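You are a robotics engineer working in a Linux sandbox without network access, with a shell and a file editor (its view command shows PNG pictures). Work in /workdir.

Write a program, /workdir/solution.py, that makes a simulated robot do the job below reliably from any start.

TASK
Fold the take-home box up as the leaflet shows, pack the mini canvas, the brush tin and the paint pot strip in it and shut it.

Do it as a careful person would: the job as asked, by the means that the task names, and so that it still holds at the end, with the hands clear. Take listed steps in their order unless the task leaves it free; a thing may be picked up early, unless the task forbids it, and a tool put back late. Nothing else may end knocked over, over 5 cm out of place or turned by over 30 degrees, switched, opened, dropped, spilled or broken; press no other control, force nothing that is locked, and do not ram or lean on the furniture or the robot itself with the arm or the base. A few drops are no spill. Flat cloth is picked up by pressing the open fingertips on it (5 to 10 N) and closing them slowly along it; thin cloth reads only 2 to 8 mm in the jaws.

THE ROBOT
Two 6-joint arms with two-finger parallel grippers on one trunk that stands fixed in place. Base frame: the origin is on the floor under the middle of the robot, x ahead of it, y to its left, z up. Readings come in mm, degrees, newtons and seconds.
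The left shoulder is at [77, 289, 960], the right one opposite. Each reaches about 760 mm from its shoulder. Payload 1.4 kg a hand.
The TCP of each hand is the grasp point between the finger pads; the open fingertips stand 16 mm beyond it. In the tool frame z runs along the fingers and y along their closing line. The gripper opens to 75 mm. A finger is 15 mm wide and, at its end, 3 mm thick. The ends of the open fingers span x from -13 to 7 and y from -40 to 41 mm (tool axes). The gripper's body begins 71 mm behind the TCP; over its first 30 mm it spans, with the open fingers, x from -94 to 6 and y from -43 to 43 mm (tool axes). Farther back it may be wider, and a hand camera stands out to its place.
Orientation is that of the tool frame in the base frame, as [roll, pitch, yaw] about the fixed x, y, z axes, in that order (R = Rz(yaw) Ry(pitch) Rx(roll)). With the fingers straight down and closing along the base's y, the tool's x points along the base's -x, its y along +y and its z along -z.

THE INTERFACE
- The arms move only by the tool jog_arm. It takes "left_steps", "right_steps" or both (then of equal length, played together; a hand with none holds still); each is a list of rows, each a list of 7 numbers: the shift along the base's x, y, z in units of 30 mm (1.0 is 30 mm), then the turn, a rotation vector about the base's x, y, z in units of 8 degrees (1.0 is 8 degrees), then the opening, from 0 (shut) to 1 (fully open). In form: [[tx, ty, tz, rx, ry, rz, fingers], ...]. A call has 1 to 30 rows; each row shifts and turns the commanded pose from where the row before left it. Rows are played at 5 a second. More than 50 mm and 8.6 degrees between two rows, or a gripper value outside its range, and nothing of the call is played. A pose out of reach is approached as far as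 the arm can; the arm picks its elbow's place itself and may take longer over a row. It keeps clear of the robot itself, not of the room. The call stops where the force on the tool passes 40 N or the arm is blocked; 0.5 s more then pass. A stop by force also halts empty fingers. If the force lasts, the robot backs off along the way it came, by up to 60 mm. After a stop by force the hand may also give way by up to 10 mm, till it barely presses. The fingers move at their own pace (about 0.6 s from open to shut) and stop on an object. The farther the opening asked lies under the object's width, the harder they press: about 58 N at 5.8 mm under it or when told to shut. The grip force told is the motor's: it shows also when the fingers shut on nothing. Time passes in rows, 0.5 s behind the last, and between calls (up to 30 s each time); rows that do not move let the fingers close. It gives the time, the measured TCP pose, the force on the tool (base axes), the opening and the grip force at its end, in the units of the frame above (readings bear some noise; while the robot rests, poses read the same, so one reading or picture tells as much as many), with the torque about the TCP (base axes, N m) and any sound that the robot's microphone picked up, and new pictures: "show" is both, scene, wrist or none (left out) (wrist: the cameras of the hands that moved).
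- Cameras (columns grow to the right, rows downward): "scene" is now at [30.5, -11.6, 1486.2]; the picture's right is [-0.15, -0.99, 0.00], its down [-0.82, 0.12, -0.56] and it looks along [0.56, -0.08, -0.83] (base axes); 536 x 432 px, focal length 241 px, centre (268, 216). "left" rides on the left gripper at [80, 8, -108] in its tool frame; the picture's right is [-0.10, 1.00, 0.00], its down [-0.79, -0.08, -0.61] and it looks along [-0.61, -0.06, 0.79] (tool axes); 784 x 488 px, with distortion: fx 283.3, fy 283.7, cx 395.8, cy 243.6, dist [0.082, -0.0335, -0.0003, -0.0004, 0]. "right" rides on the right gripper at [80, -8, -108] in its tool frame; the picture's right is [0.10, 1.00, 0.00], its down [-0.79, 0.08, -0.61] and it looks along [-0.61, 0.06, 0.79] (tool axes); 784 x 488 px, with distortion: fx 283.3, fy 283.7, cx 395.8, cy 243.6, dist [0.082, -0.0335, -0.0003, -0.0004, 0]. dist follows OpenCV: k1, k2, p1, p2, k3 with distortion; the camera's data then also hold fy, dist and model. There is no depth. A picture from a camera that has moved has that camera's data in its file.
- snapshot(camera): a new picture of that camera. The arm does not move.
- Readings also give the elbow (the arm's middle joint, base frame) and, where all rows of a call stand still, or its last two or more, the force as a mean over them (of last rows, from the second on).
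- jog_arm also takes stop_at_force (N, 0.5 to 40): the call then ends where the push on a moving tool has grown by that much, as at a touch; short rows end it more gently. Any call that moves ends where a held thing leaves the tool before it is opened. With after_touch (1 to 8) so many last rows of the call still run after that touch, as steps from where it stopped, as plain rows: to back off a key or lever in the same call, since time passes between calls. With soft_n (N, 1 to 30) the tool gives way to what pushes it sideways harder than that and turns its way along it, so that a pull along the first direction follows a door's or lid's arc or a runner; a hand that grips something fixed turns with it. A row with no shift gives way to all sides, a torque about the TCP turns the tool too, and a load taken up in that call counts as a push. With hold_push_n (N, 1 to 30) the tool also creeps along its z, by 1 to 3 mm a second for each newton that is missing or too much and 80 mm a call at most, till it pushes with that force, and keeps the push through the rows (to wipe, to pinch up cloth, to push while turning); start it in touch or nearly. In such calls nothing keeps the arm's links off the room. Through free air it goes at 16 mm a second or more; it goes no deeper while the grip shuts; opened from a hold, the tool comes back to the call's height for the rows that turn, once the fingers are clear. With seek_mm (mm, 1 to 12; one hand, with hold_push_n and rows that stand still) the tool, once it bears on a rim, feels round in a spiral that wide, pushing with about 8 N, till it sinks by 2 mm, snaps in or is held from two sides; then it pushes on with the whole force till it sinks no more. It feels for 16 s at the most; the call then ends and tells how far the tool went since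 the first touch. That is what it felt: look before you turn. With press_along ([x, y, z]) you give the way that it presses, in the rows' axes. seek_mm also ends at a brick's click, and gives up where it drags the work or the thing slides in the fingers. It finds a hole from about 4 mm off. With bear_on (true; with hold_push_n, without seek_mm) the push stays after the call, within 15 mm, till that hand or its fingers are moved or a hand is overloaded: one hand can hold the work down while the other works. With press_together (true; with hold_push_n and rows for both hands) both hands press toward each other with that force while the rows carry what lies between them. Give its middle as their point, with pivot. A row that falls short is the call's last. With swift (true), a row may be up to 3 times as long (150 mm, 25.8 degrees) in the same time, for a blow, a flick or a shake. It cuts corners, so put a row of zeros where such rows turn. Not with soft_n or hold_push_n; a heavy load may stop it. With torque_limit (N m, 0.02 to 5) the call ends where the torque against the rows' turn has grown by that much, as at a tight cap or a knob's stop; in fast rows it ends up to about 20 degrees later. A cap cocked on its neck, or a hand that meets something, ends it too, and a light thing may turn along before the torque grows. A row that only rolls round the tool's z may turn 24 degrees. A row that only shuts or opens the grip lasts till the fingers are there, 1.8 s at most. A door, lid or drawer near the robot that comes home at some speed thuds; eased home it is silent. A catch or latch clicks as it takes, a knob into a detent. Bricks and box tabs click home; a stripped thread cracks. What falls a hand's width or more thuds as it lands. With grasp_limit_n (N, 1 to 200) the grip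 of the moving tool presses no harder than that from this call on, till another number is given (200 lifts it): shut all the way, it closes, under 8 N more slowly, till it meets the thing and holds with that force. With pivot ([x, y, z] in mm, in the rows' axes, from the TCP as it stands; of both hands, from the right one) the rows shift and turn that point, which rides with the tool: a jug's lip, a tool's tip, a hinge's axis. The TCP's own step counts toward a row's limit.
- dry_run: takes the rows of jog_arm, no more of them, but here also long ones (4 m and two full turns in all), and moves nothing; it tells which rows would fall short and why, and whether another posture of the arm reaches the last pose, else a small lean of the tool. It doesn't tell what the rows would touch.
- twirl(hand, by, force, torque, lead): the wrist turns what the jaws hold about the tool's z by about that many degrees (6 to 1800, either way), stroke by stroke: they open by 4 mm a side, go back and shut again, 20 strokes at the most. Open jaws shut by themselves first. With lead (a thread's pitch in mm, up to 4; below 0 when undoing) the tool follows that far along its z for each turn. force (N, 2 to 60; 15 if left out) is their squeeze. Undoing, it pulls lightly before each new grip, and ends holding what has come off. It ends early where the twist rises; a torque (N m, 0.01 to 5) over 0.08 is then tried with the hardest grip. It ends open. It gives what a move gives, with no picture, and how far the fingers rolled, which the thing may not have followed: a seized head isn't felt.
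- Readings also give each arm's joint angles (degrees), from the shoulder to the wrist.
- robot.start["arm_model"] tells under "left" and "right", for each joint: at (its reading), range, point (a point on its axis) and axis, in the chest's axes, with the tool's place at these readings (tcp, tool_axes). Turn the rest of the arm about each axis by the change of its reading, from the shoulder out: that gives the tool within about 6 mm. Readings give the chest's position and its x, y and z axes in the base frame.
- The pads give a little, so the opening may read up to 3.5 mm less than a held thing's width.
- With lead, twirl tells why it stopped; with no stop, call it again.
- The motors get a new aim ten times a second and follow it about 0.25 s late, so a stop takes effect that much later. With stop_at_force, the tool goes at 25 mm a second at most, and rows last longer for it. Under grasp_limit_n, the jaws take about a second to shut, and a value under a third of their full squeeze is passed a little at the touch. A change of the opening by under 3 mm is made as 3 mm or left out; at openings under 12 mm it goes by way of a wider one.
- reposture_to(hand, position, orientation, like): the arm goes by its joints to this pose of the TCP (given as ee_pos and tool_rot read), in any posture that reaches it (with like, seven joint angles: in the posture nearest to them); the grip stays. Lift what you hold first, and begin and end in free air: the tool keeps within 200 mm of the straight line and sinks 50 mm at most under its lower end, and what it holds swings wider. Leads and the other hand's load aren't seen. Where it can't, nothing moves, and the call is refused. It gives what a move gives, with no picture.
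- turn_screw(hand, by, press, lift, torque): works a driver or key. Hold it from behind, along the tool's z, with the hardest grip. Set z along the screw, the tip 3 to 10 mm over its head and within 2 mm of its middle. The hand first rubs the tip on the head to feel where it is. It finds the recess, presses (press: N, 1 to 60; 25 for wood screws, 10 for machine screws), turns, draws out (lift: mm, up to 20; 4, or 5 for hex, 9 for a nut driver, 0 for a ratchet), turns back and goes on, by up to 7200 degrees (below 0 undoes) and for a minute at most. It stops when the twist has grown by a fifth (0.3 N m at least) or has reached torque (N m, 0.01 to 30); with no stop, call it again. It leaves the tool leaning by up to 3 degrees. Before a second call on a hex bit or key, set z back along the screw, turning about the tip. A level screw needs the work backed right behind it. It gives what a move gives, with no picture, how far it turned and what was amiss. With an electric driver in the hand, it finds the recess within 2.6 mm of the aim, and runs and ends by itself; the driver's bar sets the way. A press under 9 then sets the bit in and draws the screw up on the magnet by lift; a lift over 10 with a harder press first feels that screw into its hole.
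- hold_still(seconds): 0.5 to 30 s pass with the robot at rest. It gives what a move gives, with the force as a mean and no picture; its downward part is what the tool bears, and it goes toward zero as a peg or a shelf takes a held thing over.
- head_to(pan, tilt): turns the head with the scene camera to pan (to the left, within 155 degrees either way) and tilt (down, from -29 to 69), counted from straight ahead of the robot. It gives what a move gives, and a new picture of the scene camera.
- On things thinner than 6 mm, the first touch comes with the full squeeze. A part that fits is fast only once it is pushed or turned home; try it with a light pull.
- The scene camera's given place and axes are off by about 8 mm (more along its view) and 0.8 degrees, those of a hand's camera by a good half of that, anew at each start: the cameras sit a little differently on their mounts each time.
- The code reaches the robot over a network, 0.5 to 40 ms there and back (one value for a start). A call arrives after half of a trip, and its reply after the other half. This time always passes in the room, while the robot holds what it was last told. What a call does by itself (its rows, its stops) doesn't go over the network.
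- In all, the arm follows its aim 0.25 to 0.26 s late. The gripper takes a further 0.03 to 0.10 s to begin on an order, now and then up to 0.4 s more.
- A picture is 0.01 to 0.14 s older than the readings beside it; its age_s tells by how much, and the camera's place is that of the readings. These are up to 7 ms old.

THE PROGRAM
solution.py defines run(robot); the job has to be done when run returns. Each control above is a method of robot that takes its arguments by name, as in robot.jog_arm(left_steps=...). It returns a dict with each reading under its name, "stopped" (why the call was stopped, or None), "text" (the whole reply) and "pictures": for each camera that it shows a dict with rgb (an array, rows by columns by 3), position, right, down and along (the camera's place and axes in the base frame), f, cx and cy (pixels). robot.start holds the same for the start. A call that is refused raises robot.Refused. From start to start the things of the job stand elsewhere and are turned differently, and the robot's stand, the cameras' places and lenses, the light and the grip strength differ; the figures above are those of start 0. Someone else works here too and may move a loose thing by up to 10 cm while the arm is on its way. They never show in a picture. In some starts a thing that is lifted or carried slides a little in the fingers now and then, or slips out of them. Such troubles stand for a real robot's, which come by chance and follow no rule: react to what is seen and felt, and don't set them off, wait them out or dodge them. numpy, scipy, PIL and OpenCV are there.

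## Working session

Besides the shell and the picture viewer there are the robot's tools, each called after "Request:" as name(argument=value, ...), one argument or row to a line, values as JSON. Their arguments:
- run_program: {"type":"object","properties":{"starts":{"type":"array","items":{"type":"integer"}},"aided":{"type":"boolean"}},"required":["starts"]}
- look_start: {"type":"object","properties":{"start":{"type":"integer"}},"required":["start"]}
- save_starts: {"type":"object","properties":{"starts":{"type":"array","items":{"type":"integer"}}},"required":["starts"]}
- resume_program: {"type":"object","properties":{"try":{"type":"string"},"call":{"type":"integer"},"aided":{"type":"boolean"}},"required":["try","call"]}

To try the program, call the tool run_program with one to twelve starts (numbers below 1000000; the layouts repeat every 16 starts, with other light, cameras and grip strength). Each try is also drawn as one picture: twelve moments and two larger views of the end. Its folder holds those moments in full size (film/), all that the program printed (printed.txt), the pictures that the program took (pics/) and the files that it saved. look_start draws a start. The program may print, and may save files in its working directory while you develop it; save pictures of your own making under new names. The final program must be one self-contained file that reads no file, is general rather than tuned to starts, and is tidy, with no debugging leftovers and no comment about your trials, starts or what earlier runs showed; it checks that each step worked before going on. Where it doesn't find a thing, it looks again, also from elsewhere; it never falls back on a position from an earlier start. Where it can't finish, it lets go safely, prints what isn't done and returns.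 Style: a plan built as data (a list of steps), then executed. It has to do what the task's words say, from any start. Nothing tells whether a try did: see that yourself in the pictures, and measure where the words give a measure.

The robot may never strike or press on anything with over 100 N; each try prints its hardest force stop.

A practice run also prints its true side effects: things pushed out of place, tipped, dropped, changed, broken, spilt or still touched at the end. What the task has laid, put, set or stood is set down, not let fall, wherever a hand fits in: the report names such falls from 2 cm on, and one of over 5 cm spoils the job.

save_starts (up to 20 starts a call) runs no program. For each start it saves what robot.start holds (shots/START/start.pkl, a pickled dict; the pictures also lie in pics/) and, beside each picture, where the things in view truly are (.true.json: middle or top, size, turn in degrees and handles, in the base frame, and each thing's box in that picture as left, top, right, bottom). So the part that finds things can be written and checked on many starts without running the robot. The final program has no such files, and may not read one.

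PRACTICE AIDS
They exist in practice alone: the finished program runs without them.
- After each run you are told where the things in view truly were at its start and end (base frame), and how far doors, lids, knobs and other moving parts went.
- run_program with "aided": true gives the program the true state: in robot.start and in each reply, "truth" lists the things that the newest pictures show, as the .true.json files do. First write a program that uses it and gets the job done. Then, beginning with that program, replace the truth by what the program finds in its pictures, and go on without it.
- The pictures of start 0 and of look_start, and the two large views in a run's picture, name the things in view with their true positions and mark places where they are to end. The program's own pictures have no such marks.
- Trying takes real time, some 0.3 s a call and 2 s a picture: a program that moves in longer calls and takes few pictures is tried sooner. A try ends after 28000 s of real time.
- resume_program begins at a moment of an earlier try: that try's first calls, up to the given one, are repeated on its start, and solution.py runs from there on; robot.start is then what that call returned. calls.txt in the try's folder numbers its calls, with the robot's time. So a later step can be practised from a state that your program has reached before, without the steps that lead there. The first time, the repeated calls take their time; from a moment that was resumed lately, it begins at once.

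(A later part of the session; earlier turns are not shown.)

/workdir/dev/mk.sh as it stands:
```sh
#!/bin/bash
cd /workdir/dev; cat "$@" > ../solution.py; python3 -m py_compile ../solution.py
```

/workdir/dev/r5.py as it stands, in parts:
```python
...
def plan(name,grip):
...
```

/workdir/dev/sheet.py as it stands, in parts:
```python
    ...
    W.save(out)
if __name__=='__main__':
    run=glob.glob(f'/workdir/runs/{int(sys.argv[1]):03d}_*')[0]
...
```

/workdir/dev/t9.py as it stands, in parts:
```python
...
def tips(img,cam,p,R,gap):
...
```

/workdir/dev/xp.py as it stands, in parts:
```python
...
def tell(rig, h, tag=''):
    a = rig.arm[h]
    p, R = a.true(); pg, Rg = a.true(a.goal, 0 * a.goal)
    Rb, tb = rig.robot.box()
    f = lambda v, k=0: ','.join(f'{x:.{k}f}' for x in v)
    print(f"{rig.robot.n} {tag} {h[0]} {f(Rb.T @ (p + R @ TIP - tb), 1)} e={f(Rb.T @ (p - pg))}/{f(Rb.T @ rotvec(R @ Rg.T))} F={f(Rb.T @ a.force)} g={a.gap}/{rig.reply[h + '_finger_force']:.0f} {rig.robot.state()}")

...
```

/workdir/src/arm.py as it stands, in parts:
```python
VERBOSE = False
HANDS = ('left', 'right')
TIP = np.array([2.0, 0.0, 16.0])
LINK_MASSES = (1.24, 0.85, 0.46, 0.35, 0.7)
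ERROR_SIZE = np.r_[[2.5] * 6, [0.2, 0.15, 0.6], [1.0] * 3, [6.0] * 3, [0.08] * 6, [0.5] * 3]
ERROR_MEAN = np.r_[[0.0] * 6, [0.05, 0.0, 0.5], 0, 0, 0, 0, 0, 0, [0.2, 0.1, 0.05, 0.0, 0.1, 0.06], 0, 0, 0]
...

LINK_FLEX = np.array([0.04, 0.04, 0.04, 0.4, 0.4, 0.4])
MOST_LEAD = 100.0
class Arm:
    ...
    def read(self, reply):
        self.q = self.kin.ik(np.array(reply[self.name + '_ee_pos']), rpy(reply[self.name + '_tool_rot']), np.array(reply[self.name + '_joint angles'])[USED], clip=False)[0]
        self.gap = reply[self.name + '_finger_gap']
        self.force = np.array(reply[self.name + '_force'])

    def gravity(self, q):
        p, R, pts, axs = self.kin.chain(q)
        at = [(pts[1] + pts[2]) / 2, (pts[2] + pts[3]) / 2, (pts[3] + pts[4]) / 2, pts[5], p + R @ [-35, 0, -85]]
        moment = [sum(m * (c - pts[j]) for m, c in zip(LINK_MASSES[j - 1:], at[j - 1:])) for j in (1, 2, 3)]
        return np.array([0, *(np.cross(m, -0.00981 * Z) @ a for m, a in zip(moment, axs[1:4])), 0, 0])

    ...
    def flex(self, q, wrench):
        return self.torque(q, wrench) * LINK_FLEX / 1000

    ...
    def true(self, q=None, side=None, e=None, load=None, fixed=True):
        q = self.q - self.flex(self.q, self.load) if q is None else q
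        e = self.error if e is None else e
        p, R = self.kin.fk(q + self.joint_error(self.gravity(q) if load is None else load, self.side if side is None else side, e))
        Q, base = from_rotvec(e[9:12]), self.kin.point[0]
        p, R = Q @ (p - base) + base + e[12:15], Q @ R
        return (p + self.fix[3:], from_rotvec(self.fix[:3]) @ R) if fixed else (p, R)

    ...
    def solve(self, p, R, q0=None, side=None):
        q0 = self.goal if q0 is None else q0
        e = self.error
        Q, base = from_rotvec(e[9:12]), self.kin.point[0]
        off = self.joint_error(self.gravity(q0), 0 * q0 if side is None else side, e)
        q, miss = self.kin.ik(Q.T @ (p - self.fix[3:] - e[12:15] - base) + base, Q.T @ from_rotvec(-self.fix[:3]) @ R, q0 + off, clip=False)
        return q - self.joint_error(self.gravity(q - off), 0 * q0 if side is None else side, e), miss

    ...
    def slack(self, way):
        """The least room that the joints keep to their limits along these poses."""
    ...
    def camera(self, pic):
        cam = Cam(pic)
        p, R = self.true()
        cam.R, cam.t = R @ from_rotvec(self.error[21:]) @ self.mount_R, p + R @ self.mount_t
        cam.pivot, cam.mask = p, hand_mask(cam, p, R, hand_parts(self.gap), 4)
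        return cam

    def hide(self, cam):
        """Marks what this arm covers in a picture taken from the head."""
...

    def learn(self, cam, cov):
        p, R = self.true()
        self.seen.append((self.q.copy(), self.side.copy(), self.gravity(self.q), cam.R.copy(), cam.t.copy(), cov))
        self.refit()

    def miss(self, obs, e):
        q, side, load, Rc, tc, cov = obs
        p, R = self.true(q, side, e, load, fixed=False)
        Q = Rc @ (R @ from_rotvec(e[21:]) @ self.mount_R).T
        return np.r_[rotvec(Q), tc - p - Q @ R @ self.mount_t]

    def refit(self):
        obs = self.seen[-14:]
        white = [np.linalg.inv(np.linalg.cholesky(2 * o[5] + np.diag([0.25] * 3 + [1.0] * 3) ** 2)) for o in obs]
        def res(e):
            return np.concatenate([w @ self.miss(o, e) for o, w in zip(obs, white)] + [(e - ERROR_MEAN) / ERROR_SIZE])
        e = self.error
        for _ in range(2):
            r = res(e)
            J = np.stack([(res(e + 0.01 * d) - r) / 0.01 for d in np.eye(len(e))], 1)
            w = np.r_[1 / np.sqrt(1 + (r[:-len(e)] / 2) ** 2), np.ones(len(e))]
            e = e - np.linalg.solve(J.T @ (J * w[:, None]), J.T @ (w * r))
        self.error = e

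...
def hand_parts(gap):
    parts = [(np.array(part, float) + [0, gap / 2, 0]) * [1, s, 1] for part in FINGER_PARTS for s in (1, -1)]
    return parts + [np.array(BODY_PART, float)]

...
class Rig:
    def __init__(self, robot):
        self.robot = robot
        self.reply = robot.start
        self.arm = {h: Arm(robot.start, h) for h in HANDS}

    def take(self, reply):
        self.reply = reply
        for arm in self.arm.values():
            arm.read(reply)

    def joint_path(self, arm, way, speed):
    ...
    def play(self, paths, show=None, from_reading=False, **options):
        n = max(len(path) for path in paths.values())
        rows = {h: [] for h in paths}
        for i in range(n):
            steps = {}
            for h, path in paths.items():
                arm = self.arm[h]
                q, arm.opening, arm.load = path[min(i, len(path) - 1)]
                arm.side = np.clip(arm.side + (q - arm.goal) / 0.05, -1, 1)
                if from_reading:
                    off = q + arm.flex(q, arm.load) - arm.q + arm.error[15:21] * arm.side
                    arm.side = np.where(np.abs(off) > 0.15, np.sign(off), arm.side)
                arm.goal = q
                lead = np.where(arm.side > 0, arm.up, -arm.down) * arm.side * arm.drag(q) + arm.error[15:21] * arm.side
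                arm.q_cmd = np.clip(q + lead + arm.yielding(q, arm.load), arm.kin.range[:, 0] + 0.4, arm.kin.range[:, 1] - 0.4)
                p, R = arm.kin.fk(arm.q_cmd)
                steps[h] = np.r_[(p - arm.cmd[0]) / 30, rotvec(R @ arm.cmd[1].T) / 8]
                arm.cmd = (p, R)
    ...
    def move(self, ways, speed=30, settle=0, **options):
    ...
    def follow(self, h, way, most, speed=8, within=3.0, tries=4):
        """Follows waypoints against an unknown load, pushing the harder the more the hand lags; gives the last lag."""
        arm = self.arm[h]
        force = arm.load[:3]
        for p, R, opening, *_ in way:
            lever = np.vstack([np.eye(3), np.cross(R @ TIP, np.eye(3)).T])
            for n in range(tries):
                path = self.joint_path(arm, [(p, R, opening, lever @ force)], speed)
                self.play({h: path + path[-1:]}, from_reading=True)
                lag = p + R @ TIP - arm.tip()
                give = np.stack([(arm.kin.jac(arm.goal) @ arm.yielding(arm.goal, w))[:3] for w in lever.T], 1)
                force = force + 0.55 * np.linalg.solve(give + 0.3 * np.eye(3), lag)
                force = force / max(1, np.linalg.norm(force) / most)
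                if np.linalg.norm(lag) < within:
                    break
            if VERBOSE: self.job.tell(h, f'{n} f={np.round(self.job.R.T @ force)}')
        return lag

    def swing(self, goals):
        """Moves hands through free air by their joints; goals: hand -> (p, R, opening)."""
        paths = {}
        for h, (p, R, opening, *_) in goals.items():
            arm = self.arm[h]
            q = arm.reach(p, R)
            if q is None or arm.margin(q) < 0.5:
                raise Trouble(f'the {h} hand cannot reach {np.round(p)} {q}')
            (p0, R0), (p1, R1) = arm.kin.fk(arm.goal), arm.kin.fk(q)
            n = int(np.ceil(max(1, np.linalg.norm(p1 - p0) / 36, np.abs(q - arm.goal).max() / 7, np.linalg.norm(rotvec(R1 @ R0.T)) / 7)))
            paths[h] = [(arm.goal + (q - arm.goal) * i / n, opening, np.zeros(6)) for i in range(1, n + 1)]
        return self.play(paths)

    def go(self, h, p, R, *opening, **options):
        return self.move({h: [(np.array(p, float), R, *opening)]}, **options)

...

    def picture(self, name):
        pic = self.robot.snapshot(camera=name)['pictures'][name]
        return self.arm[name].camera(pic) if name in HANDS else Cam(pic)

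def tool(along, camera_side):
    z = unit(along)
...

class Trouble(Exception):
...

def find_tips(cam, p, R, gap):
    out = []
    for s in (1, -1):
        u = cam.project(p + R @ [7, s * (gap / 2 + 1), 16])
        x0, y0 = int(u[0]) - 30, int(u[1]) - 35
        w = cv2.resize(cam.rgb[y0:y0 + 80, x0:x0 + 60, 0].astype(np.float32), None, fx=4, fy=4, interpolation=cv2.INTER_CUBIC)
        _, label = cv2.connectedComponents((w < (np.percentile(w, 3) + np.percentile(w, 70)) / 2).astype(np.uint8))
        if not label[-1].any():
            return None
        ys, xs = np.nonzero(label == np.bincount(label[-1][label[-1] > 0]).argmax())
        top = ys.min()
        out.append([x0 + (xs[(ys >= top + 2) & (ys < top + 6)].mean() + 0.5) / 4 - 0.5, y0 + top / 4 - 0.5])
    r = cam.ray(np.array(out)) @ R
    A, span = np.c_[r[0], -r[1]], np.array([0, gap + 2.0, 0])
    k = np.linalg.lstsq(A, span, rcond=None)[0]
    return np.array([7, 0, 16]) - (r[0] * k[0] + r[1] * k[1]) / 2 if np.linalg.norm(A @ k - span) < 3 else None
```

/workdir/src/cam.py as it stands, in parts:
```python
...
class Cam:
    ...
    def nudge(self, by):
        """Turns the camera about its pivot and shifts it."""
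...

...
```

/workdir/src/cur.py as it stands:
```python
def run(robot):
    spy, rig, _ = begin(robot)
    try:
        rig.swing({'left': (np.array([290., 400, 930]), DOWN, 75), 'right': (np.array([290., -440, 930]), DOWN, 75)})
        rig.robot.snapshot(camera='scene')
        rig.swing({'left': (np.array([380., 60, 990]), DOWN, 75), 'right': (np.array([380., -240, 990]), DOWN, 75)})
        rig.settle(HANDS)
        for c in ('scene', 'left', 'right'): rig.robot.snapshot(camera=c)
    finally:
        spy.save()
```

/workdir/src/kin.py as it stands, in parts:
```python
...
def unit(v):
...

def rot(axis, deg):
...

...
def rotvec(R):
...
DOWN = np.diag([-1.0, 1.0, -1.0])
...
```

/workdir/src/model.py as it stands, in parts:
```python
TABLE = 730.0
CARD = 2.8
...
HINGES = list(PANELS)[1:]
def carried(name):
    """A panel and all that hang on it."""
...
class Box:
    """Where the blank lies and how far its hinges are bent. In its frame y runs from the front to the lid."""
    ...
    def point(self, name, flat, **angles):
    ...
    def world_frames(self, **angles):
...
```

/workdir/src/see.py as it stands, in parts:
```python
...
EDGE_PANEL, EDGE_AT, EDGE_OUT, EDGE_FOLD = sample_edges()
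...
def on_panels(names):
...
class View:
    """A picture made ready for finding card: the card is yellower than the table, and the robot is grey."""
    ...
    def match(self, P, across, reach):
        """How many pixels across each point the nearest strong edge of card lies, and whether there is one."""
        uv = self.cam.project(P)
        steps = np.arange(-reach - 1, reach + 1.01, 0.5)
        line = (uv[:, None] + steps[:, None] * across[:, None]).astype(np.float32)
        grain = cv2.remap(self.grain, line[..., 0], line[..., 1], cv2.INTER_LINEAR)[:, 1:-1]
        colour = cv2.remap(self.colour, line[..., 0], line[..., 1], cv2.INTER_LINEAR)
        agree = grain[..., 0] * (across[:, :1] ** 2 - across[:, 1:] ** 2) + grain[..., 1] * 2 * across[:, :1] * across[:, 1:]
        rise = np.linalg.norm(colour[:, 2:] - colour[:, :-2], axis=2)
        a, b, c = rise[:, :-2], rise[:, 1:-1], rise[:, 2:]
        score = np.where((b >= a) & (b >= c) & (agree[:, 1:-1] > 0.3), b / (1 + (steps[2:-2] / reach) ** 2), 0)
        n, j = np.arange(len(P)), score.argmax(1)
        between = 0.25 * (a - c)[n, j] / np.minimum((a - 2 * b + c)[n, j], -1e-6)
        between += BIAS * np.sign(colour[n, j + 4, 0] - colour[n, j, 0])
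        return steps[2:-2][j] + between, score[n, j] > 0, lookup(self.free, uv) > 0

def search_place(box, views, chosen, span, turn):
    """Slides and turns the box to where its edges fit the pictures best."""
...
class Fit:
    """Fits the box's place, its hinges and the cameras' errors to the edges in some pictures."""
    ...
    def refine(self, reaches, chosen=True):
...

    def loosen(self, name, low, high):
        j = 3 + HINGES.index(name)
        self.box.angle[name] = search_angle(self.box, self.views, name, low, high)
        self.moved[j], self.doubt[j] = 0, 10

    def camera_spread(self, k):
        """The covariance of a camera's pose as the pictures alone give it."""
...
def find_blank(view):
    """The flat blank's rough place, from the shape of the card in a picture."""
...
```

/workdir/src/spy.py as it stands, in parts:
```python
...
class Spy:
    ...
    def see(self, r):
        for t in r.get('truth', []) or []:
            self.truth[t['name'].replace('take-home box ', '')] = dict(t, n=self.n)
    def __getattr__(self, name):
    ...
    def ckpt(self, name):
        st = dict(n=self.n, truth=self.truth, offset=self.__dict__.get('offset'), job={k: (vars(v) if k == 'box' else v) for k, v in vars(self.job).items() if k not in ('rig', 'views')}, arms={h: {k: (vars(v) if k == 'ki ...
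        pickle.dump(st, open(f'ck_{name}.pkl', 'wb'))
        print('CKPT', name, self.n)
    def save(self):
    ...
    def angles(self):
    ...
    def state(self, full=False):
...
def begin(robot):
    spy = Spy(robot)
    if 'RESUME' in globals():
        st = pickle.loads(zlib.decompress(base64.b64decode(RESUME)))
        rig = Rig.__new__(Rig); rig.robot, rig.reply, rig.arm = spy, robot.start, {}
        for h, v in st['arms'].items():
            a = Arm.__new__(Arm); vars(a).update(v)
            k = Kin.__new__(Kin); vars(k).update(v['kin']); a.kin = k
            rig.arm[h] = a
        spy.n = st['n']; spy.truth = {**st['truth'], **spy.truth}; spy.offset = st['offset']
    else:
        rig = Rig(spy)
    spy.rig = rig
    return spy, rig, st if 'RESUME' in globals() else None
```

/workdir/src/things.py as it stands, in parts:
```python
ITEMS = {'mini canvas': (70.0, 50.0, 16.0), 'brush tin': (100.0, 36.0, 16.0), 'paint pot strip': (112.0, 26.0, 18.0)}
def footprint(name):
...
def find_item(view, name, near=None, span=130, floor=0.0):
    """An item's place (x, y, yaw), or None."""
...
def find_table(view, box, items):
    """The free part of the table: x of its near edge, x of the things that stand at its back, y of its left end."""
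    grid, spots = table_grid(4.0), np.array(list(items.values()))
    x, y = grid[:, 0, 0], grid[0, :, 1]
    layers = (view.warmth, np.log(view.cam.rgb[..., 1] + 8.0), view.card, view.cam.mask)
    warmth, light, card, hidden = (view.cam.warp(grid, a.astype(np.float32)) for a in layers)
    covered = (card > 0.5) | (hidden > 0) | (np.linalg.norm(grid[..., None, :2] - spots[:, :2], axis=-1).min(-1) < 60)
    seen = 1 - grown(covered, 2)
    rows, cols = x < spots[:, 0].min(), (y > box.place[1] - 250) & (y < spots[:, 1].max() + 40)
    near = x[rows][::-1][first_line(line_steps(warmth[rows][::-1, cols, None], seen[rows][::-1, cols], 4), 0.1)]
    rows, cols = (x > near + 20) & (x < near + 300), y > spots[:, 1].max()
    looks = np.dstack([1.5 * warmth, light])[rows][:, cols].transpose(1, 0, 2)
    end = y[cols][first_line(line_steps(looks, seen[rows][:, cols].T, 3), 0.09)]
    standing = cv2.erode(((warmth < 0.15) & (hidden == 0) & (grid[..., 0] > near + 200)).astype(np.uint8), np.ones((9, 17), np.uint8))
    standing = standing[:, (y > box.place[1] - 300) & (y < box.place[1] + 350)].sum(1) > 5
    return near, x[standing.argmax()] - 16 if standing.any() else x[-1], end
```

```bash
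cd /workdir/src; python3 - <<'E'
s=open('see.py').read()
s=s.replace("between += BIAS * np.sign(colour[n, j + 4, 0] - colour[n, j, 0])","between += GLARE * np.sign(colour[n, j + 4, 0] - colour[n, j, 0])")
s="GLARE = 0.3  # pixels by which a bright face spreads over its edge\n\n"+s
s=s.replace('''    def loosen(self, name''','''    def unexplained(self, name):
        """Whether the pictures fail to show a panel's free edges where they are thought to be."""
        parts = [self.rows(k, on_panels([name]) & ~EDGE_FOLD, 2) for k in range(len(self.views))]
        shown = sum(p[2] for p in parts)
        return shown >= 10 and sum((np.abs(p[1]) < 2).sum() for p in parts) < 0.35 * shown

    def loosen(self, name''')
open('see.py','w').write(s)
s=open('things.py').read()
s=s.replace("3), 0.09)]","3), 0.065)]")
open('things.py','w').write(s)
s=open('arm.py').read()
s=s.replace("VERBOSE = False\n","").replace("            if VERBOSE: self.job.tell(h, f'{n} f={np.round(self.job.R.T @ force)}')\n","")
s=s.replace("""    def learn(self, cam, cov):
        p, R = self.true()
        self.seen.append((self.q.copy(), self.side.copy(), self.gravity(self.q), cam.R.copy(), cam.t.copy(), cov))
        self.refit()
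""",'''    def learn(self, cam, spread):
        """Takes in where the hand's camera was found to be; what the arm's model can't explain is kept as a passing fix."""
        q = self.q - self.flex(self.q, self.load)
        self.seen.append((q, self.side.copy(), self.gravity(q), cam.R.copy(), cam.t.copy(), spread))
        self.refit()
        self.fix = UNMODELLED @ np.linalg.solve(UNMODELLED + spread, self.miss(self.seen[-1], self.error))
''')
s=s.replace("""        obs = self.seen[-14:]
        white = [np.linalg.inv(np.linalg.cholesky(2 * o[5] + np.diag([0.25] * 3 + [1.0] * 3) ** 2)) for o in obs]""","""        obs = self.varied(20)
        white = [np.linalg.inv(np.linalg.cholesky(2 * o[5] + UNMODELLED)) for o in obs]""")
s=s.replace("""    def refit(self):""",'''    def varied(self, most):
        """The newest sightings, with no more than two in like postures."""
        kept = []
        for obs in self.seen[::-1]:
            if len(kept) < most and sum(np.abs(obs[0] - o[0]).max() < 15 for o in kept) < 2:
                kept.append(obs)
        return kept

    def refit(self):''')
s=s.replace("LINK_FLEX =","UNMODELLED = np.diag([0.25] * 3 + [1.0] * 3) ** 2\nLINK_FLEX =")
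s=s.replace("[1.0] * 3, [6.0] * 3,","[1.0] * 3, [10.0] * 3,")
s=s.replace("""            paths[h] = [(arm.goal + (q - arm.goal) * i / n, opening, np.zeros(6)) for i in range(1, n + 1)]""","""            paths[h] = [(arm.goal + (q - arm.goal) * min(1, i / n), opening, np.zeros(6)) for i in range(1, n + 3)]""")
s=s.replace("""            arm = self.arm[h]
            q = arm.reach(p, R)
""","""            arm = self.arm[h]
            arm.fix = np.zeros(6)
            q = arm.reach(p, R)
""")
s=s.replace("""        self.arm = {h: Arm(robot.start, h) for h in HANDS}
""","""        self.arm = {h: Arm(robot.start, h) for h in HANDS}
        self.clicks = 0
""").replace("""        self.reply = reply
        for arm""","""        self.reply = reply
        self.clicks += sum(line.count('click') for line in reply['text'].split('\\n') if line.startswith('heard'))
        for arm""")
s=s.replace("    def picture(self, name):",'''    def wait(self, seconds):
        self.take(self.robot.hold_still(seconds=seconds))

    def picture(self, name):''')
s=s.replace("""        pic = self.robot.snapshot(camera=name)['pictures'][name]
""","""        self.take(self.robot.snapshot(camera=name))
        pic = self.reply['pictures'][name]
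""")
open('arm.py','w').write(s)
s=open('spy.py').read()
s=s.replace("rig.robot, rig.reply, rig.arm = spy, robot.start, {}","rig.robot, rig.reply, rig.arm, rig.clicks = spy, robot.start, {}, st.get('clicks', 0)").replace("st = dict(n=self.n,","st = dict(n=self.n, clicks=self.rig.clicks,")
open('spy.py','w').write(s)
E
cat > job1.py <<'E'
def sin(deg):
    return np.sin(np.radians(deg))

def cos(deg):
    return np.cos(np.radians(deg))

def lean(deg, toward):
    """The fingers' direction when they are tilted from straight down so as to point that way."""
    return sin(deg) * unit([*toward, 0]) - cos(deg) * Z

def waypoint(tip, R, opening=None, pushes=(), twist=(0, 0, 0)):
    """A waypoint from the place between the fingertips and the (point, force) pairs that the hand is to exert."""
    p = np.array(tip, float) - R @ TIP
    force = sum((np.array(f, float) for _, f in pushes), np.zeros(3))
    moment = sum((np.cross(at - p, f) for at, f in pushes), np.array(twist, float))
    return p, R, opening, np.r_[force, moment]

class Worker:
    """Keeps track of the box and brings the hands to it."""

    def __init__(self, rig):
        self.rig = rig
        self.box = None
        self.busy = set()
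        self.head_error = np.zeros(6)
        self.items, self.views = {}, {}
        self.near = self.back = self.end = None

    def pose(self, *args, **more):
        """A waypoint given in the box's frame."""
        p, R, opening, wrench = waypoint(*args, **more)
        Q = self.box.R
        return self.box.t + Q @ p, Q @ R, opening, np.r_[Q @ wrench[:3], Q @ wrench[3:]]

    def here(self, h):
        arm = self.rig.arm[h]
        return arm.true(arm.goal, 0 * arm.goal)

    def easiest(self, h, plan, choices):
        """The first of the choices whose waypoints the arm reaches with room to spare."""
        slacks = []
        for choice in choices:
            way = plan(choice)
            p, R = way[0][:2]
            slacks.append(self.rig.arm[h].slack([(np.r_[p[:2], max(p[2], TABLE + 95)], R)] + way[::max(1, len(way) // 4)] + way[-1:]))
            if slacks[-1] > 6:
                break
        if max(slacks) < 3: print('   tight', h, np.argmax(slacks), round(max(slacks)))  # DEV
        return choices[int(np.argmax(slacks))]

    def rise(self, *hands, height=110):
        ways = {}
        for h in hands:
            p, R = self.here(h)
            if p[2] < TABLE + height + 10:
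                up = np.r_[p[:2], TABLE + height + 16]
                turns = [R, tool(-Z, R[:, 0]), self.leaning(h, up)]
                ways[h] = [(up, next((Q for Q in turns if self.rig.arm[h].slack([(up, Q)]) > 1), R))]
        if ways:
            self.rig.move(ways)

    def send(self, goals):
        """Takes hands up from the work and through the air to these poses."""
        goals = {h: g for h, g in goals.items() if np.linalg.norm(self.here(h)[0] - g[0]) > 25}
        if goals:
            self.rise(*goals, height=max(110, self.box_height() + 15))
            self.rig.swing(goals)
            self.busy -= set(goals)

    def box_height(self):
        return 0 if self.box is None else max(self.box.point(n, [0, y, 0])[2] for n, y in (('flap', 361), ('flap', 316), ('inner', -203), ('top', -148)))

    def park(self, *hands):
        self.send({h: (np.array([290.0, 400 if h == 'left' else -440, 930]), DOWN, 75) for h in hands})

    def watch(self, *hands):
        goals = {}
        for h in hands:
            x, y = self.box.place[:2]
            p = np.array([min(x - 80, 380), max(y + 230, 40), 960] if h == 'left' else [min(x - 50, 410), y - 70, 975])
            p[2] = max(p[2], TABLE + self.box_height() + 50)
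            turns = [tool(lean(k, (0, -1) if h == 'left' else (1, 1)), -X) for k in (0, 8, 16, 24)]
            goals[h] = (p, self.easiest(h, lambda R: [(p, R)], turns), 75)
        self.send(goals)

    def leaning(self, h, at):
        """Fingers down, but pointing outward as far as the distance from the arm's base asks."""
        out = at[:2] - self.rig.arm[h].kin.point[0][:2]
        return tool(lean(np.interp(np.linalg.norm(out), [180, 270, 410, 670], [-25, 0, 0, 45]), out), [*-out, 0])

    def view(self, name, doubt=None):
        cam = self.rig.picture(name)
        if name == 'scene':
            cam.nudge(self.head_error)
            for arm in self.rig.arm.values():
                arm.hide(cam)
        doubt = doubt or ((0.02, 0.2) if name == 'scene' else (1.2, 4.0) if name in self.busy else (0.8, 3.0))
        self.views[name] = View(cam, np.array([450, -100, TABLE]) if self.box is None else self.box.t, doubt)
        return self.views[name]

    def track(self, views, loose, span):
        """Fits the box to some pictures; loose gives the ranges of the hinges that may have moved."""
        box = Box(*self.box.place, self.box.angle)
        known = ~on_panels([n for name in loose for n in carried(name)])
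        box.place += search_place(box, views, known, span, span / 3.5)
        fit = Fit(box, views)
        fit.refine((6, 4), known)
        for name in HINGES:
            if name in loose:
                fit.loosen(name, *loose[name])
        fit.refine((4, 3))
        for name in HINGES:
            if name != 'top' and fit.unexplained(name):
                self.tell(f'unexplained {name} {box.angle[name]:.0f}')
                fit.loosen(name, max(-10, box.angle[name] - 45), box.angle[name] + 45)
                fit.refine((3,))
        fit.refine((2,))
        return fit

    def look(self, *hands, **loose):
        """Finds the box afresh with the head's camera and the hands'; a free hand looks from above."""
        for attempt in range(3):
            self.watch(*[h for h in hands if h not in self.busy])
            views = [self.view(name) for name in (*hands, 'scene')]
            for span in (30, 120):
                fit = self.track(views, loose, span)
                if fit.hits.sum() > 70 and np.average(fit.share, weights=fit.hits / (fit.share + 0.01) + 1) > 0.6 - 0.05 * attempt:
                    self.box = fit.box
                    for k, h in enumerate(hands):
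                        if fit.share[k] > 0.6 and h not in self.busy:
                            self.rig.arm[h].learn(views[k].cam, fit.camera_spread(k))
                    self.tell('look', fit=fit)
                    return
                self.tell(f'poor {span}', fit=fit)
            hands = HANDS
            loose = {**{n: (a - 30, a + 30) for n, a in self.box.angle.items() if a > 8 and n not in ('back', 'lid')}, **loose}
        raise Trouble('the box is not to be seen')

    def register(self, h, view, rough=False):
        """Learns where a hand truly is from its picture of the box; tells whether the picture showed the box as expected."""
        box = Box(*self.box.place, self.box.angle)
        if rough:
            *shift, turn = search_place(box, [view], True, 60, 12)
            arm = view.cam.pivot - box.t
            view.cam.nudge(np.r_[0, 0, -turn, rot(Z, -turn) @ (arm - [*shift, 0]) - arm])
        fit = Fit(box, [view], (0.1, 0.1, 0.03))
        fit.refine((20, 14, 10, 6, 4, 3, 2) if rough else (8, 6, 4, 3, 2))
        good = fit.hits[0] > 20 and fit.share[0] > 0.55
        self.tell('aim' if good else 'poor aim', h=h, fit=fit)
        if good:
            self.rig.arm[h].learn(view.cam, fit.camera_spread(0))
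        return good or fit.hits[0] < 20 * fit.share[0]

    def approach(self, h, goal, opening=75, clear=70, gap=8, check=True):
        """Brings a hand to rest just over a waypoint, after a look from on high that the box is still there."""
        p, R = goal[:2]
        clear += max(0, max(-(part @ R[2]).min() for part in hand_parts(opening)) - 16)
        here = self.rig.arm[h].true()
        if np.linalg.norm(here[0] - p) > 60 or np.linalg.norm(rotvec(R @ here[1].T)) > 35:
            self.rise(h, height=clear)
            self.rig.swing({h: (np.r_[p[:2], max(p[2] + gap, TABLE + clear + 16)], R, opening)})
        if check and not self.register(h, self.view(h, (1.0, 3.0))):
            self.confirm()
        self.busy.add(h)
        self.rig.go(h, p + gap * Z, R, opening, settle=1)

    def confirm(self):
        """Makes sure with the head's camera that nobody has moved the box."""
        fit = self.track([self.view('scene')], {}, 30)
        if fit.hits[0] > 30 and (fit.share[0] < 0.45 or np.linalg.norm(fit.box.t - self.box.t) > 7):
            raise Trouble('the box has moved')

    def let_go(self, h, opening=44, back=0):
        """Takes the push off a hand, opens it and lifts it clear."""
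        p, R = self.here(h)
        opening = max(opening, self.rig.arm[h].opening)
        self.rig.move({h: [(p, R)] + [(p, R, opening)] * 4 + [(p - back * R[:, 2], R)]}, grasp_limit_n=200)
        self.rise(h, height=72)
        self.busy.discard(h)

    def start_over(self):
        """Frees both hands after some trouble and looks how things stand."""
        for h in sorted(self.busy, reverse=True):
            self.let_go(h)
        self.park('left')
        if self.box is not None:
            self.look('right', **{n: (a - 30, a + 30) for n, a in self.box.angle.items() if a > 8 and n not in ('back', 'lid')})

    def survey(self):
        """Finds the blank, the things to pack and the free part of the table."""
        self.park(*HANDS)
        view = self.view('scene', (0.5, 10.0))
        box = find_blank(view)
        if box is None:
            raise Trouble('the blank is not to be seen')
        fit = Fit(box, [view])
        fit.refine((12, 8, 5, 3, 3))
        if fit.share[0] < 0.7:
            raise Trouble('the blank does not look flat')
        self.box, self.head_error = box, self.head_error + fit.moved[-6:]
        self.find_items(view, ITEMS)
        self.near, self.back, self.end = find_table(view, box, self.items)
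        self.tell(f'table {self.near} {self.back} {self.end}', fit=fit)

    def find_items(self, view, names):
        for name in names:
            place = find_item(view, name)
            for p in ([330, 150, 990], [420, 300, 960], [330, 0, 990]):
                if place is None:
                    self.send({'left': (np.array(p, float), tool(lean(12, (1, -0.5)), -X), 75)})
                    place = find_item(self.view('left'), name)
            if place is None:
                raise Trouble(f'the {name} is not to be seen')
            self.items[name] = place

    def find_hands(self):
        """Gives each arm's model a first sighting of the blank."""
        self.watch(*HANDS)
        for h in HANDS:
            if not self.register(h, self.view(h, (4.0, 12.0)), rough=True) or not self.rig.arm[h].seen:
                raise Trouble(f'the {h} hand does not see the blank')

    def calibrate(self, h):
        """Looks at the flat blank from several postures, to learn the arm's errors and where its fingertips are."""
        arm, pictures = self.rig.arm[h], []
        self.park('left' if h == 'right' else 'right')
        for at, tilt, roll in SIGHTINGS[h]:
            p = self.box.t + self.box.R @ at
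            R = self.easiest(h, lambda R: [(p, R)], [rot(np.cross(self.leaning(h, p)[:, 0], -Z), -k) @ self.leaning(h, p) @ rot(Z, roll) for k in (tilt, 0, 10)])
            self.rise(h)
            self.rig.swing({h: (p, R, 75)})
            view = self.view(h, (2.5, 8.0))
            self.register(h, view, rough=len(pictures) < 2)
            pictures.append(view.cam.rgb)
        cam = arm.camera(self.rig.reply['pictures'][h])
        cam.rgb = np.max(pictures, 0)
        mount = find_tips(cam, *arm.true(), arm.gap)
        self.tell(f'mount {mount} was {arm.mount_t}')
        if mount is not None and np.linalg.norm(mount - arm.mount_t) < 16:
            arm.mount_t = mount
            arm.refit()
            arm.refit()

    def shove(self, paths, opening, press, turning=True, check=True):
        """Presses fingertips on something flat and slides it; paths: hand -> points for its tips."""
        ways = {}
        for h, path in paths.items():
            farthest = max(path, key=lambda p: np.linalg.norm((p - self.rig.arm[h].kin.point[0])[:2]))
            turns = [self.leaning(h, p if turning else farthest) for p in path]
            pulls = [0.45 * unit(b - a + 1e-6) - Z for a, b in zip(path, path[1:])]
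            ways[h] = [waypoint(path[0], turns[0], None, [(path[0], -press * k * Z)]) for k in (0, 1)]
            ways[h] += [waypoint(p, R, None, [(p, press * f)]) for p, R, f in zip(path, turns, pulls[:1] + pulls)]
            ways[h] += [waypoint(path[-1], turns[-1])]
            self.approach(h, ways[h][0], opening, check=check)
        self.rig.move({h: way[:2] for h, way in ways.items()}, speed=5)
        self.rig.move({h: way[2:] for h, way in ways.items()}, speed=12)
        self.rise(*paths, height=70)
        self.busy -= set(paths)

    def lies_at(self, x, y, within=14, turn=7):
        return np.linalg.norm(self.box.place[:2] - [x, y]) < within and abs(self.box.place[2] - WORK_YAW) < turn

    def work_x(self, wish=400):
        """How far off the box is to lie: on the table, clear of what stands behind, and otherwise as wished."""
        return max(self.near + 100, min(wish, self.back - 180))

    def place(self, x, y, turn=7):
        """Slides the box to a place: with both hands if it has to turn as well, else with the right alone."""
        for _ in range(4):
            if self.lies_at(x, y, turn=turn):
                return
            start, goal = self.box.place, np.array([x, y, WORK_YAW])
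            front = np.array([15, -150 if self.box.angle['front'] < 10 else -35, CARD])
            if abs(start[2] - WORK_YAW) >= turn and np.linalg.norm((self.box.t + self.box.R @ front - self.rig.arm['left'].kin.point[0])[:2]) < 620:
                boxes = [Box(*p) for p in np.linspace(start, goal, int(max(np.abs(goal - start) / [10, 10, 2])) + 2)]
                self.shove({h: [b.t + b.R @ at for b in boxes] for h, at in (('right', [0, 160, CARD]), ('left', front))}, 0, 8)
                self.park('left')
            else:
                goal[2] = start[2]
                self.shove({'right': [b.t + b.R @ [0, 20, CARD] for b in (self.box, Box(*goal))]}, 75, 10, turning=False)
            self.box.place = goal
            self.look('right')
        if not self.lies_at(x, y, 30, turn + 5):
            raise Trouble('the box does not slide to its place')

    def lay_straight(self):
        self.place(self.work_x(), WORK_Y)
        fit = Fit(self.box, [self.view('scene', (0.3, 4.0))])
        fit.refine((4, 3, 2))
        self.head_error = self.head_error + fit.moved[-6:]

    def slide(self, name, to):
        """Slides a thing over the table with the left fingertips."""
        height = TABLE + ITEMS[name][2]
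        for _ in range(3):
            start = np.r_[self.items[name][:2], height]
            self.rise('left')
            self.rig.swing({'left': waypoint(start + 75 * Z, self.leaning('left', start), 40)})
            self.sight('left', name)
            if np.linalg.norm(self.items[name][:2] - start[:2]) < 25:
                break
        start = np.r_[self.items[name][:2], height + 2]
        self.shove({'left': list(np.linspace(start, [*to, height + 2], 5))}, 0, 6, check=False)
        self.park('left')
        self.find_items(self.view('scene'), [name])
        self.tell(f'slid {name} to {to}', item=name)

    def sight(self, h, name, floor=0.0):
        """Finds a thing with a hand's camera, near where it was, or else anywhere with the head's."""
        place = find_item(self.view(h), name, self.items[name], floor=floor)
        if place is None:
            self.park(h)
            self.find_items(self.view('scene'), [name])
            raise Trouble(f'the {name} has moved')
        self.tell(f'sight {name} {place - self.items[name]}')
        self.items[name] = place

    def in_the_way(self):
        reach = {name: (footprint(name) @ rot(Z, yaw)[:2, :2].T)[:, 1].min() + y for name, (_, y, yaw) in self.items.items()}
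        return sorted((name for name in reach if reach[name] < WORK_Y + 255), key=lambda name: -self.items[name][1])

    def make_room(self):
        """Slides the things that lie where the front is to be folded farther to the left."""
        for name in self.in_the_way():
            start, size = self.items[name][:2], np.linalg.norm(ITEMS[name][:2]) / 2
            spots = np.mgrid[self.near + 75:self.back - 95:10, WORK_Y + 270 + size:max(self.end - 75, WORK_Y + 275 + size):10].reshape(2, -1).T
            cost = np.linalg.norm(spots - start, axis=1) + np.maximum(0, np.linalg.norm(spots - self.rig.arm['left'].kin.point[0][:2], axis=1) - 500)
            for other in set(self.items) - {name}:
                way = np.linalg.norm(np.linspace(start, spots, 12)[2:] - self.items[other][:2], axis=-1)
                room = size + np.linalg.norm(ITEMS[other][:2]) / 2
                cost += 6 * np.maximum(0, room + 10 - way[-1]) + 3 * np.maximum(0, room - 15 - way.min(0))
            self.slide(name, spots[cost.argmin()])
E
cat > const.py <<'E'
WORK_Y, WORK_YAW = -160.0, 182.0
# Where the hands look at the flat blank from: place in its frame, outward tilt, roll.
SIGHTINGS = {
    'right': [((20, 100, 100), 10, 0), ((60, 0, 90), 25, 70), ((20, 30, 90), 15, -70), ((60, 160, 90), -10, 0)],
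    'left': [((30, -20, 110), 0, -30), ((20, -70, 100), 15, -90), ((60, -70, 90), 5, 30), ((70, -130, 90), 0, -30)],
}

E
python3 - <<'E'
s=open('/workdir/src/arm.py').read()
s=s.replace("    return np.array([7, 0, 16]) - (r[0] * k[0] + r[1] * k[1]) / 2 if","    return np.array([7, 0, 13.2]) - (r[0] * k[0] + r[1] * k[1]) / 2 if")
open('/workdir/src/arm.py','w').write(s)
E
cat > plan0.py <<'E'
Step = namedtuple('Step', 'what action args done tries', defaults=((), None, 3))

def perform(job, step):
    """Tries a step until its check passes."""
    trouble = 'it did not come out right'
    for _ in range(step.tries):
        if step.done and step.done(job):
            return
        try:
            step.action(job, *step.args)
            if not step.done:
                return
        except Trouble as reason:
            trouble = reason
            job.tell(f'TROUBLE {reason}')
            job.start_over()
    if not (step.done and step.done(job)):
        raise Trouble(trouble)
E
cat > devjob.py <<'E'
def _tell(self, tag, h=None, fit=None, item=None):
    spy = self.rig.robot
    f = lambda v, k=0: ','.join(f'{x:.{k}f}' for x in np.atleast_1d(v))
    out = f'{spy.n} {tag}'
    if fit is not None:
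        out += f' [{f(fit.hits)}|{f(100 * fit.share)}%]'
        if tag.endswith('aim'): out += f' {h[0]} {f(fit.moved[-6:], 1)}'
        elif 'take-home box' in spy.truth:
            b = spy.truth['take-home box']
            off = fit.box.place - [*b['centre'][:2], b['yaw'] % 360]
            if spy.__dict__.get('offset') is None or tag.startswith('table'): spy.offset = off
            bad = {k: (fit.box.angle[k], v) for k, v in spy.angles().items() if abs(fit.box.angle[k] - v) > 3.5}
            out += f' off={f(off - spy.offset, 1)} ' + ' '.join(f'{k}:{a:.0f}/{v:.0f}' for k, (a, v) in bad.items())
        else:
            out += f' {f(fit.box.place)} ' + ' '.join(f'{k}={a:.0f}' for k, a in fit.box.angle.items() if abs(a - spy.told.get(k, 0)) > 3)
            spy.told.update({k: a for k, a in fit.box.angle.items() if abs(a - spy.told.get(k, 0)) > 3})
    elif h is not None:
        a, Rb, tb = self.rig.arm[h], self.box.R, self.box.t
        p, R = a.true(); pg, Rg = self.here(h)
        out += f" {h[0]} {f(Rb.T @ (p + R @ TIP - tb))} e={f(Rb.T @ (p - pg))}/{f(Rb.T @ rotvec(R @ Rg.T))} F={f(Rb.T @ a.force)} g={a.gap}/{self.rig.reply[h + '_finger_force']:.0f}"
    if item is not None:
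        out += f' at {f(self.items[item])}'
        if item in spy.truth: out += f" true {f(spy.truth[item]['centre'])},{spy.truth[item]['yaw'] % 180:.0f}"
    print(out, spy.state())
Worker.tell = _tell
Worker.ck = lambda self, name: self.rig.robot.ckpt(name)

def dev(robot, steps):
    import contextlib, io, sys
    text = io.StringIO()
    with contextlib.redirect_stdout(sys.stdout if 'MOCK' in globals() else text):
        spy, rig, st = begin(robot)
        job = spy.job = Job(rig)
        if st:
            vars(job).update(st['job'])
            job.box = Box(*st['job']['box']['place'], st['job']['box']['angle'])
        end = 'END'
        try:
            for step in steps:
                if isinstance(step, str):
                    spy.ckpt(step)
                    continue
                if not isinstance(step, Step):
                    step = Step(str(step[0]), step[0] if callable(step[0]) else getattr(Job, step[0]), step[1:], None, 1)
                print(f'== {step.what[:40]} t={getattr(spy, "time", 0) if "time" in vars(spy) else 0:.0f}')
                perform(job, step)
                if 'AFTER' in globals(): AFTER(step)
        except Exception as e:
            traceback.print_exc(file=sys.stdout)
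            end = f'FAILED {step.what}: {e!r}'[:150]
        print(end)
        spy.save()
    open('log.txt', 'w').write(text.getvalue())
    print(end)
E
cat > mock.py <<'E'
import os,pickle,sys,time,json,numpy as np
os.makedirs('/tmp/mock',exist_ok=True); os.chdir('/tmp/mock')
def mock(S,verbose):
    G={'__name__':'x'}; exec(compile(open('/workdir/solution.py').read(),'solution.py','exec'),G)
    st=pickle.load(open(f'/workdir/shots/{S}/start.pkl','rb'))
    TR={}
    for cam in ('scene','left','right'): TR.update({t['name']:t for t in json.load(open(f'/workdir/shots/{S}/pics/000_{cam}.true.json'))['things']})
    T=[0.0]
    class Fake:
        start=st; Refused=Exception
        def __getattr__(self,n):
            def f(**k):
                rows=len(k.get('left_steps') or k.get('right_steps') or [])
                T[0]+=0.2*rows+0.5*(rows>0)+k.get('seconds',0)
                return dict({a:b for a,b in st.items() if a!='truth'},stopped=None,text='time_s',left_finger_force=10,right_finger_force=10)
            return f
    def take(self,reply):
        self.reply=reply
        for a in self.arm.values(): a.q=a.goal+a.flex(a.goal,a.load); a.gap=max(a.opening,2.5)
    W=G['Worker']; G['Rig'].take=take; G['Rig'].settle=lambda *a,**k: False
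    NEAR={0:364,1:292,2:352,3:225,4:225,5:256,6:192,7:250,8:215,9:292,10:196,11:260,12:264,13:240,14:360,15:240}
    def survey(self):
        self.park('left','right'); b=TR['take-home box']; self.box=G['Box'](*b['centre'][:2],b['yaw']%360)
        self.items={n:np.array([*TR[n]['centre'][:2],TR[n]['yaw']]) for n in G['ITEMS']}
        self.near=NEAR[S]; self.back=self.near+365; self.end=b['centre'][1]+600
    def look(self,*hands,**k): self.watch(*[h for h in hands if h not in self.busy])
    def reg(self,h,*a,**k): self.rig.arm[h].seen=self.rig.arm[h].seen or [0]; return True
    slide=W.slide
    def sl(self,name,to): slide(self,name,to); self.items[name]=np.r_[to,self.items[name][2]]; verbose and print('  slide',name,to)
    class V: cam=type('C',(),dict(rgb=np.zeros((488,784,3),np.uint8)))
    W.survey,W.look,W.register,W.slide=survey,look,reg,sl
    W.view=lambda *a,**k: V; W.sight=W.find_items=W.tell=W.confirm=lambda *a,**k: None
    W.lay_straight=lambda self: self.place(self.work_x(),G['WORK_Y'])
    G['find_tips']=lambda *a: None
    if 'Job' in G and hasattr(G['Job'],'mock'): G['Job'].mock()
    G['Spy'].ckpt=lambda *a,**k: None; G['Spy'].save=lambda s: None; G['Spy'].state=lambda *s: ''
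    G['MOCK']=True
    BOX={'body':([-94,-43,-150],[6,43,-71]),'cam':([62,-22,-126],[98,22,-92]),'wrist':([-84,-40,-270],[-4,40,-150]),'fing':([-64,-23,-71],[7,23,-45])}
    JOB=[]; WORST={}
    init=W.__init__
    def ini(self,*a): init(self,*a); JOB.append(self)
    W.__init__=ini
    def pts(lo,hi,n=4): return np.stack(np.meshgrid(*[np.linspace(a,b,n) for a,b in zip(lo,hi)]),-1).reshape(-1,3)
    def dist(P,lo,hi): return np.linalg.norm(np.maximum(0,np.maximum(lo-P,P-hi)),axis=1).min()
    def note(k,d):
        if d<WORST.get(k,1e9): WORST[k]=d
    play=G['Rig'].play
    def pl(self,paths,**k):
        j=JOB[0]; O={}
        if j.box is None or os.environ.get('FAST'): return play(self,paths,**k)
        for name,(R,t) in j.box.world_frames().items():
            poly=np.array(G['PANELS'][name][3],float)
            P=np.concatenate([np.linspace(a,b,10) for a,b in zip(poly,np.roll(poly,-1,0))])
            O[name]=np.c_[P,np.full(len(P),1.4)]@R.T+t
        n=max(len(p) for p in paths.values())
        for i in list(range(0,n,3))+[n-1]:
            S_={}
            for h,a in self.arm.items():
                q,g=(paths[h][min(i,len(paths[h])-1)][:2]) if h in paths else (a.goal,a.opening)
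                S_[h]=(*a.true(q,0*q),g)
            for h in paths:
                p,R,g=S_[h]; po,Ro,_=S_['left' if h=='right' else 'right']
                for part,(lo,hi) in BOX.items():
                    lo,hi=np.array(lo,float),np.array(hi,float)
                    if part=='fing': lo[1]-=g/2; hi[1]+=g/2
                    Wp=pts(lo,hi)@R.T+p
                    note((h[0],part,'table'),Wp[:,2].min()-730)
                    note((h[0],part,'BACK'),np.maximum(j.back+0.3*(Wp[:,2]-730)-Wp[:,0],Wp[:,2]-1000).min()-10)
                    if Wp[:,2].min()<990:
                        for name,P in O.items(): note((h[0],part,name),dist((P-p)@R,lo,hi)+6)
                    if np.linalg.norm(p-po)<400:
                        for o,(l2,h2) in BOX.items(): note((h[0],part,'other-'+o),dist((Wp-po)@Ro,np.array(l2),np.array(h2))-15)
        return play(self,paths,**k)
    G['Rig'].play=pl
    def report(step):
        w=sorted((d,k) for k,d in WORST.items() if d<10)[:3]; WORST.clear()
        if w: print('  near:',step.what[:28],[(' '.join(k),round(d)) for d,k in w])
    G['AFTER']=report
    import io,contextlib
    t=time.time(); text=io.StringIO()
    with contextlib.redirect_stdout(text): G['run'](Fake())
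    L=[l for l in text.getvalue().split('\n') if l and l!='END' and (verbose or not l.startswith(('==','stroke')))]
    L=[l for i,l in enumerate(L) if l not in L[:i]]
    return '\n'.join(L+[f'mock {S}: sim {T[0]:.0f}s cpu {time.time()-t:.1f}s'])
if __name__=='__main__':
    from multiprocessing import Pool
    os.environ['OMP_NUM_THREADS']='1'
    S=[int(a) for a in sys.argv[1:]] or [3]
    print('\n'.join(Pool(2).starmap(mock,[(s,bool(os.environ.get('V'))) for s in S])))
E
cat > b.sh <<'E'
#!/bin/bash
# b.sh RUN_DIR|- CK  < run-body ; S="layouts for the mock"
cd /workdir/src; cat > cur.py
if [ "$1" = "-" ]; then echo > resume.py; else python3 - "$@" <<'P'
import sys,glob,base64,zlib,pickle
r=sys.argv[1].split(':'); d=glob.glob(f'/workdir/runs/{int(r[0]):03d}_start'+(r[1] if len(r)>1 else '*'))[0]
b=open(f'{d}/ck_{sys.argv[2]}.pkl','rb').read()
open('resume.py','w').write('RESUME = "%s"\n'%base64.b64encode(zlib.compress(b)).decode())
print(d.split('/')[-1],'call',pickle.loads(b)['n'])
P
fi
cat head.py kin.py cam.py model.py see.py things.py arm.py const.py job1.py job2.py job3.py plan0.py plan.py spy.py devjob.py resume.py cur.py > ../solution.py; python3 -m py_compile ../solution.py
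OMP_NUM_THREADS=1 OPENBLAS_NUM_THREADS=1 python3 mock.py $S 2>&1 | tail -${TAIL:-25} | cut -c1-200
E
chmod +x b.sh; echo 'from collections import namedtuple' > head.py; echo 'class Job(Worker): pass' > job2.py; echo > job3.py
cat > plan.py <<'E'
PLAN = [
    Step('find the blank and the things to pack', Job.survey),
    Step('find the hands', Job.find_hands),
    Step('make room', Job.make_room, done=lambda job: not job.in_the_way()),
    Step('lay the blank straight', Job.lay_straight),
    Step('calibrate the left hand', Job.calibrate, ('left',)),
    Step('calibrate the right hand', Job.calibrate, ('right',)),
]
E
S="0 1 2 3 6 10 11 12 14" ./b.sh - <<'E'
def run(robot): dev(robot, PLAN+['cal'])
E
```

```text
    step.action(job, *step.args)
    ~~~~~~~~~~~^^^^^^^^^^^^^^^^^
  File "solution.py", line 1046, in survey
    box = find_blank(view)
  File "solution.py", line 433, in find_blank
    likeness = view.cam.warp(grid, ((2 * view.card - 1) * (view.cam.mask == 0)).astype(np.float32))
               ^^^^^^^^^^^^^
AttributeError: type object 'C' has no attribute 'warp'
FAILED find the blank and the things to pack: AttributeError("type object 'C' has no attribute 'warp'")
mock 12: sim 3s cpu 0.0s
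Traceback (most recent call last):
  File "solution.py", line 1321, in dev
    perform(job, step)
    ~~~~~~~^^^^^^^^^^^
  File "solution.py", line 1197, in perform
    step.action(job, *step.args)
    ~~~~~~~~~~~^^^^^^^^^^^^^^^^^
  File "solution.py", line 1046, in survey
    box = find_blank(view)
  File "solution.py", line 433, in find_blank
    likeness = view.cam.warp(grid, ((2 * view.card - 1) * (view.cam.mask == 0)).astype(np.float32))
               ^^^^^^^^^^^^^
AttributeError: type object 'C' has no attribute 'warp'
FAILED find the blank and the things to pack: AttributeError("type object 'C' has no attribute 'warp'")
mock 14: sim 2s cpu 0.0s
```

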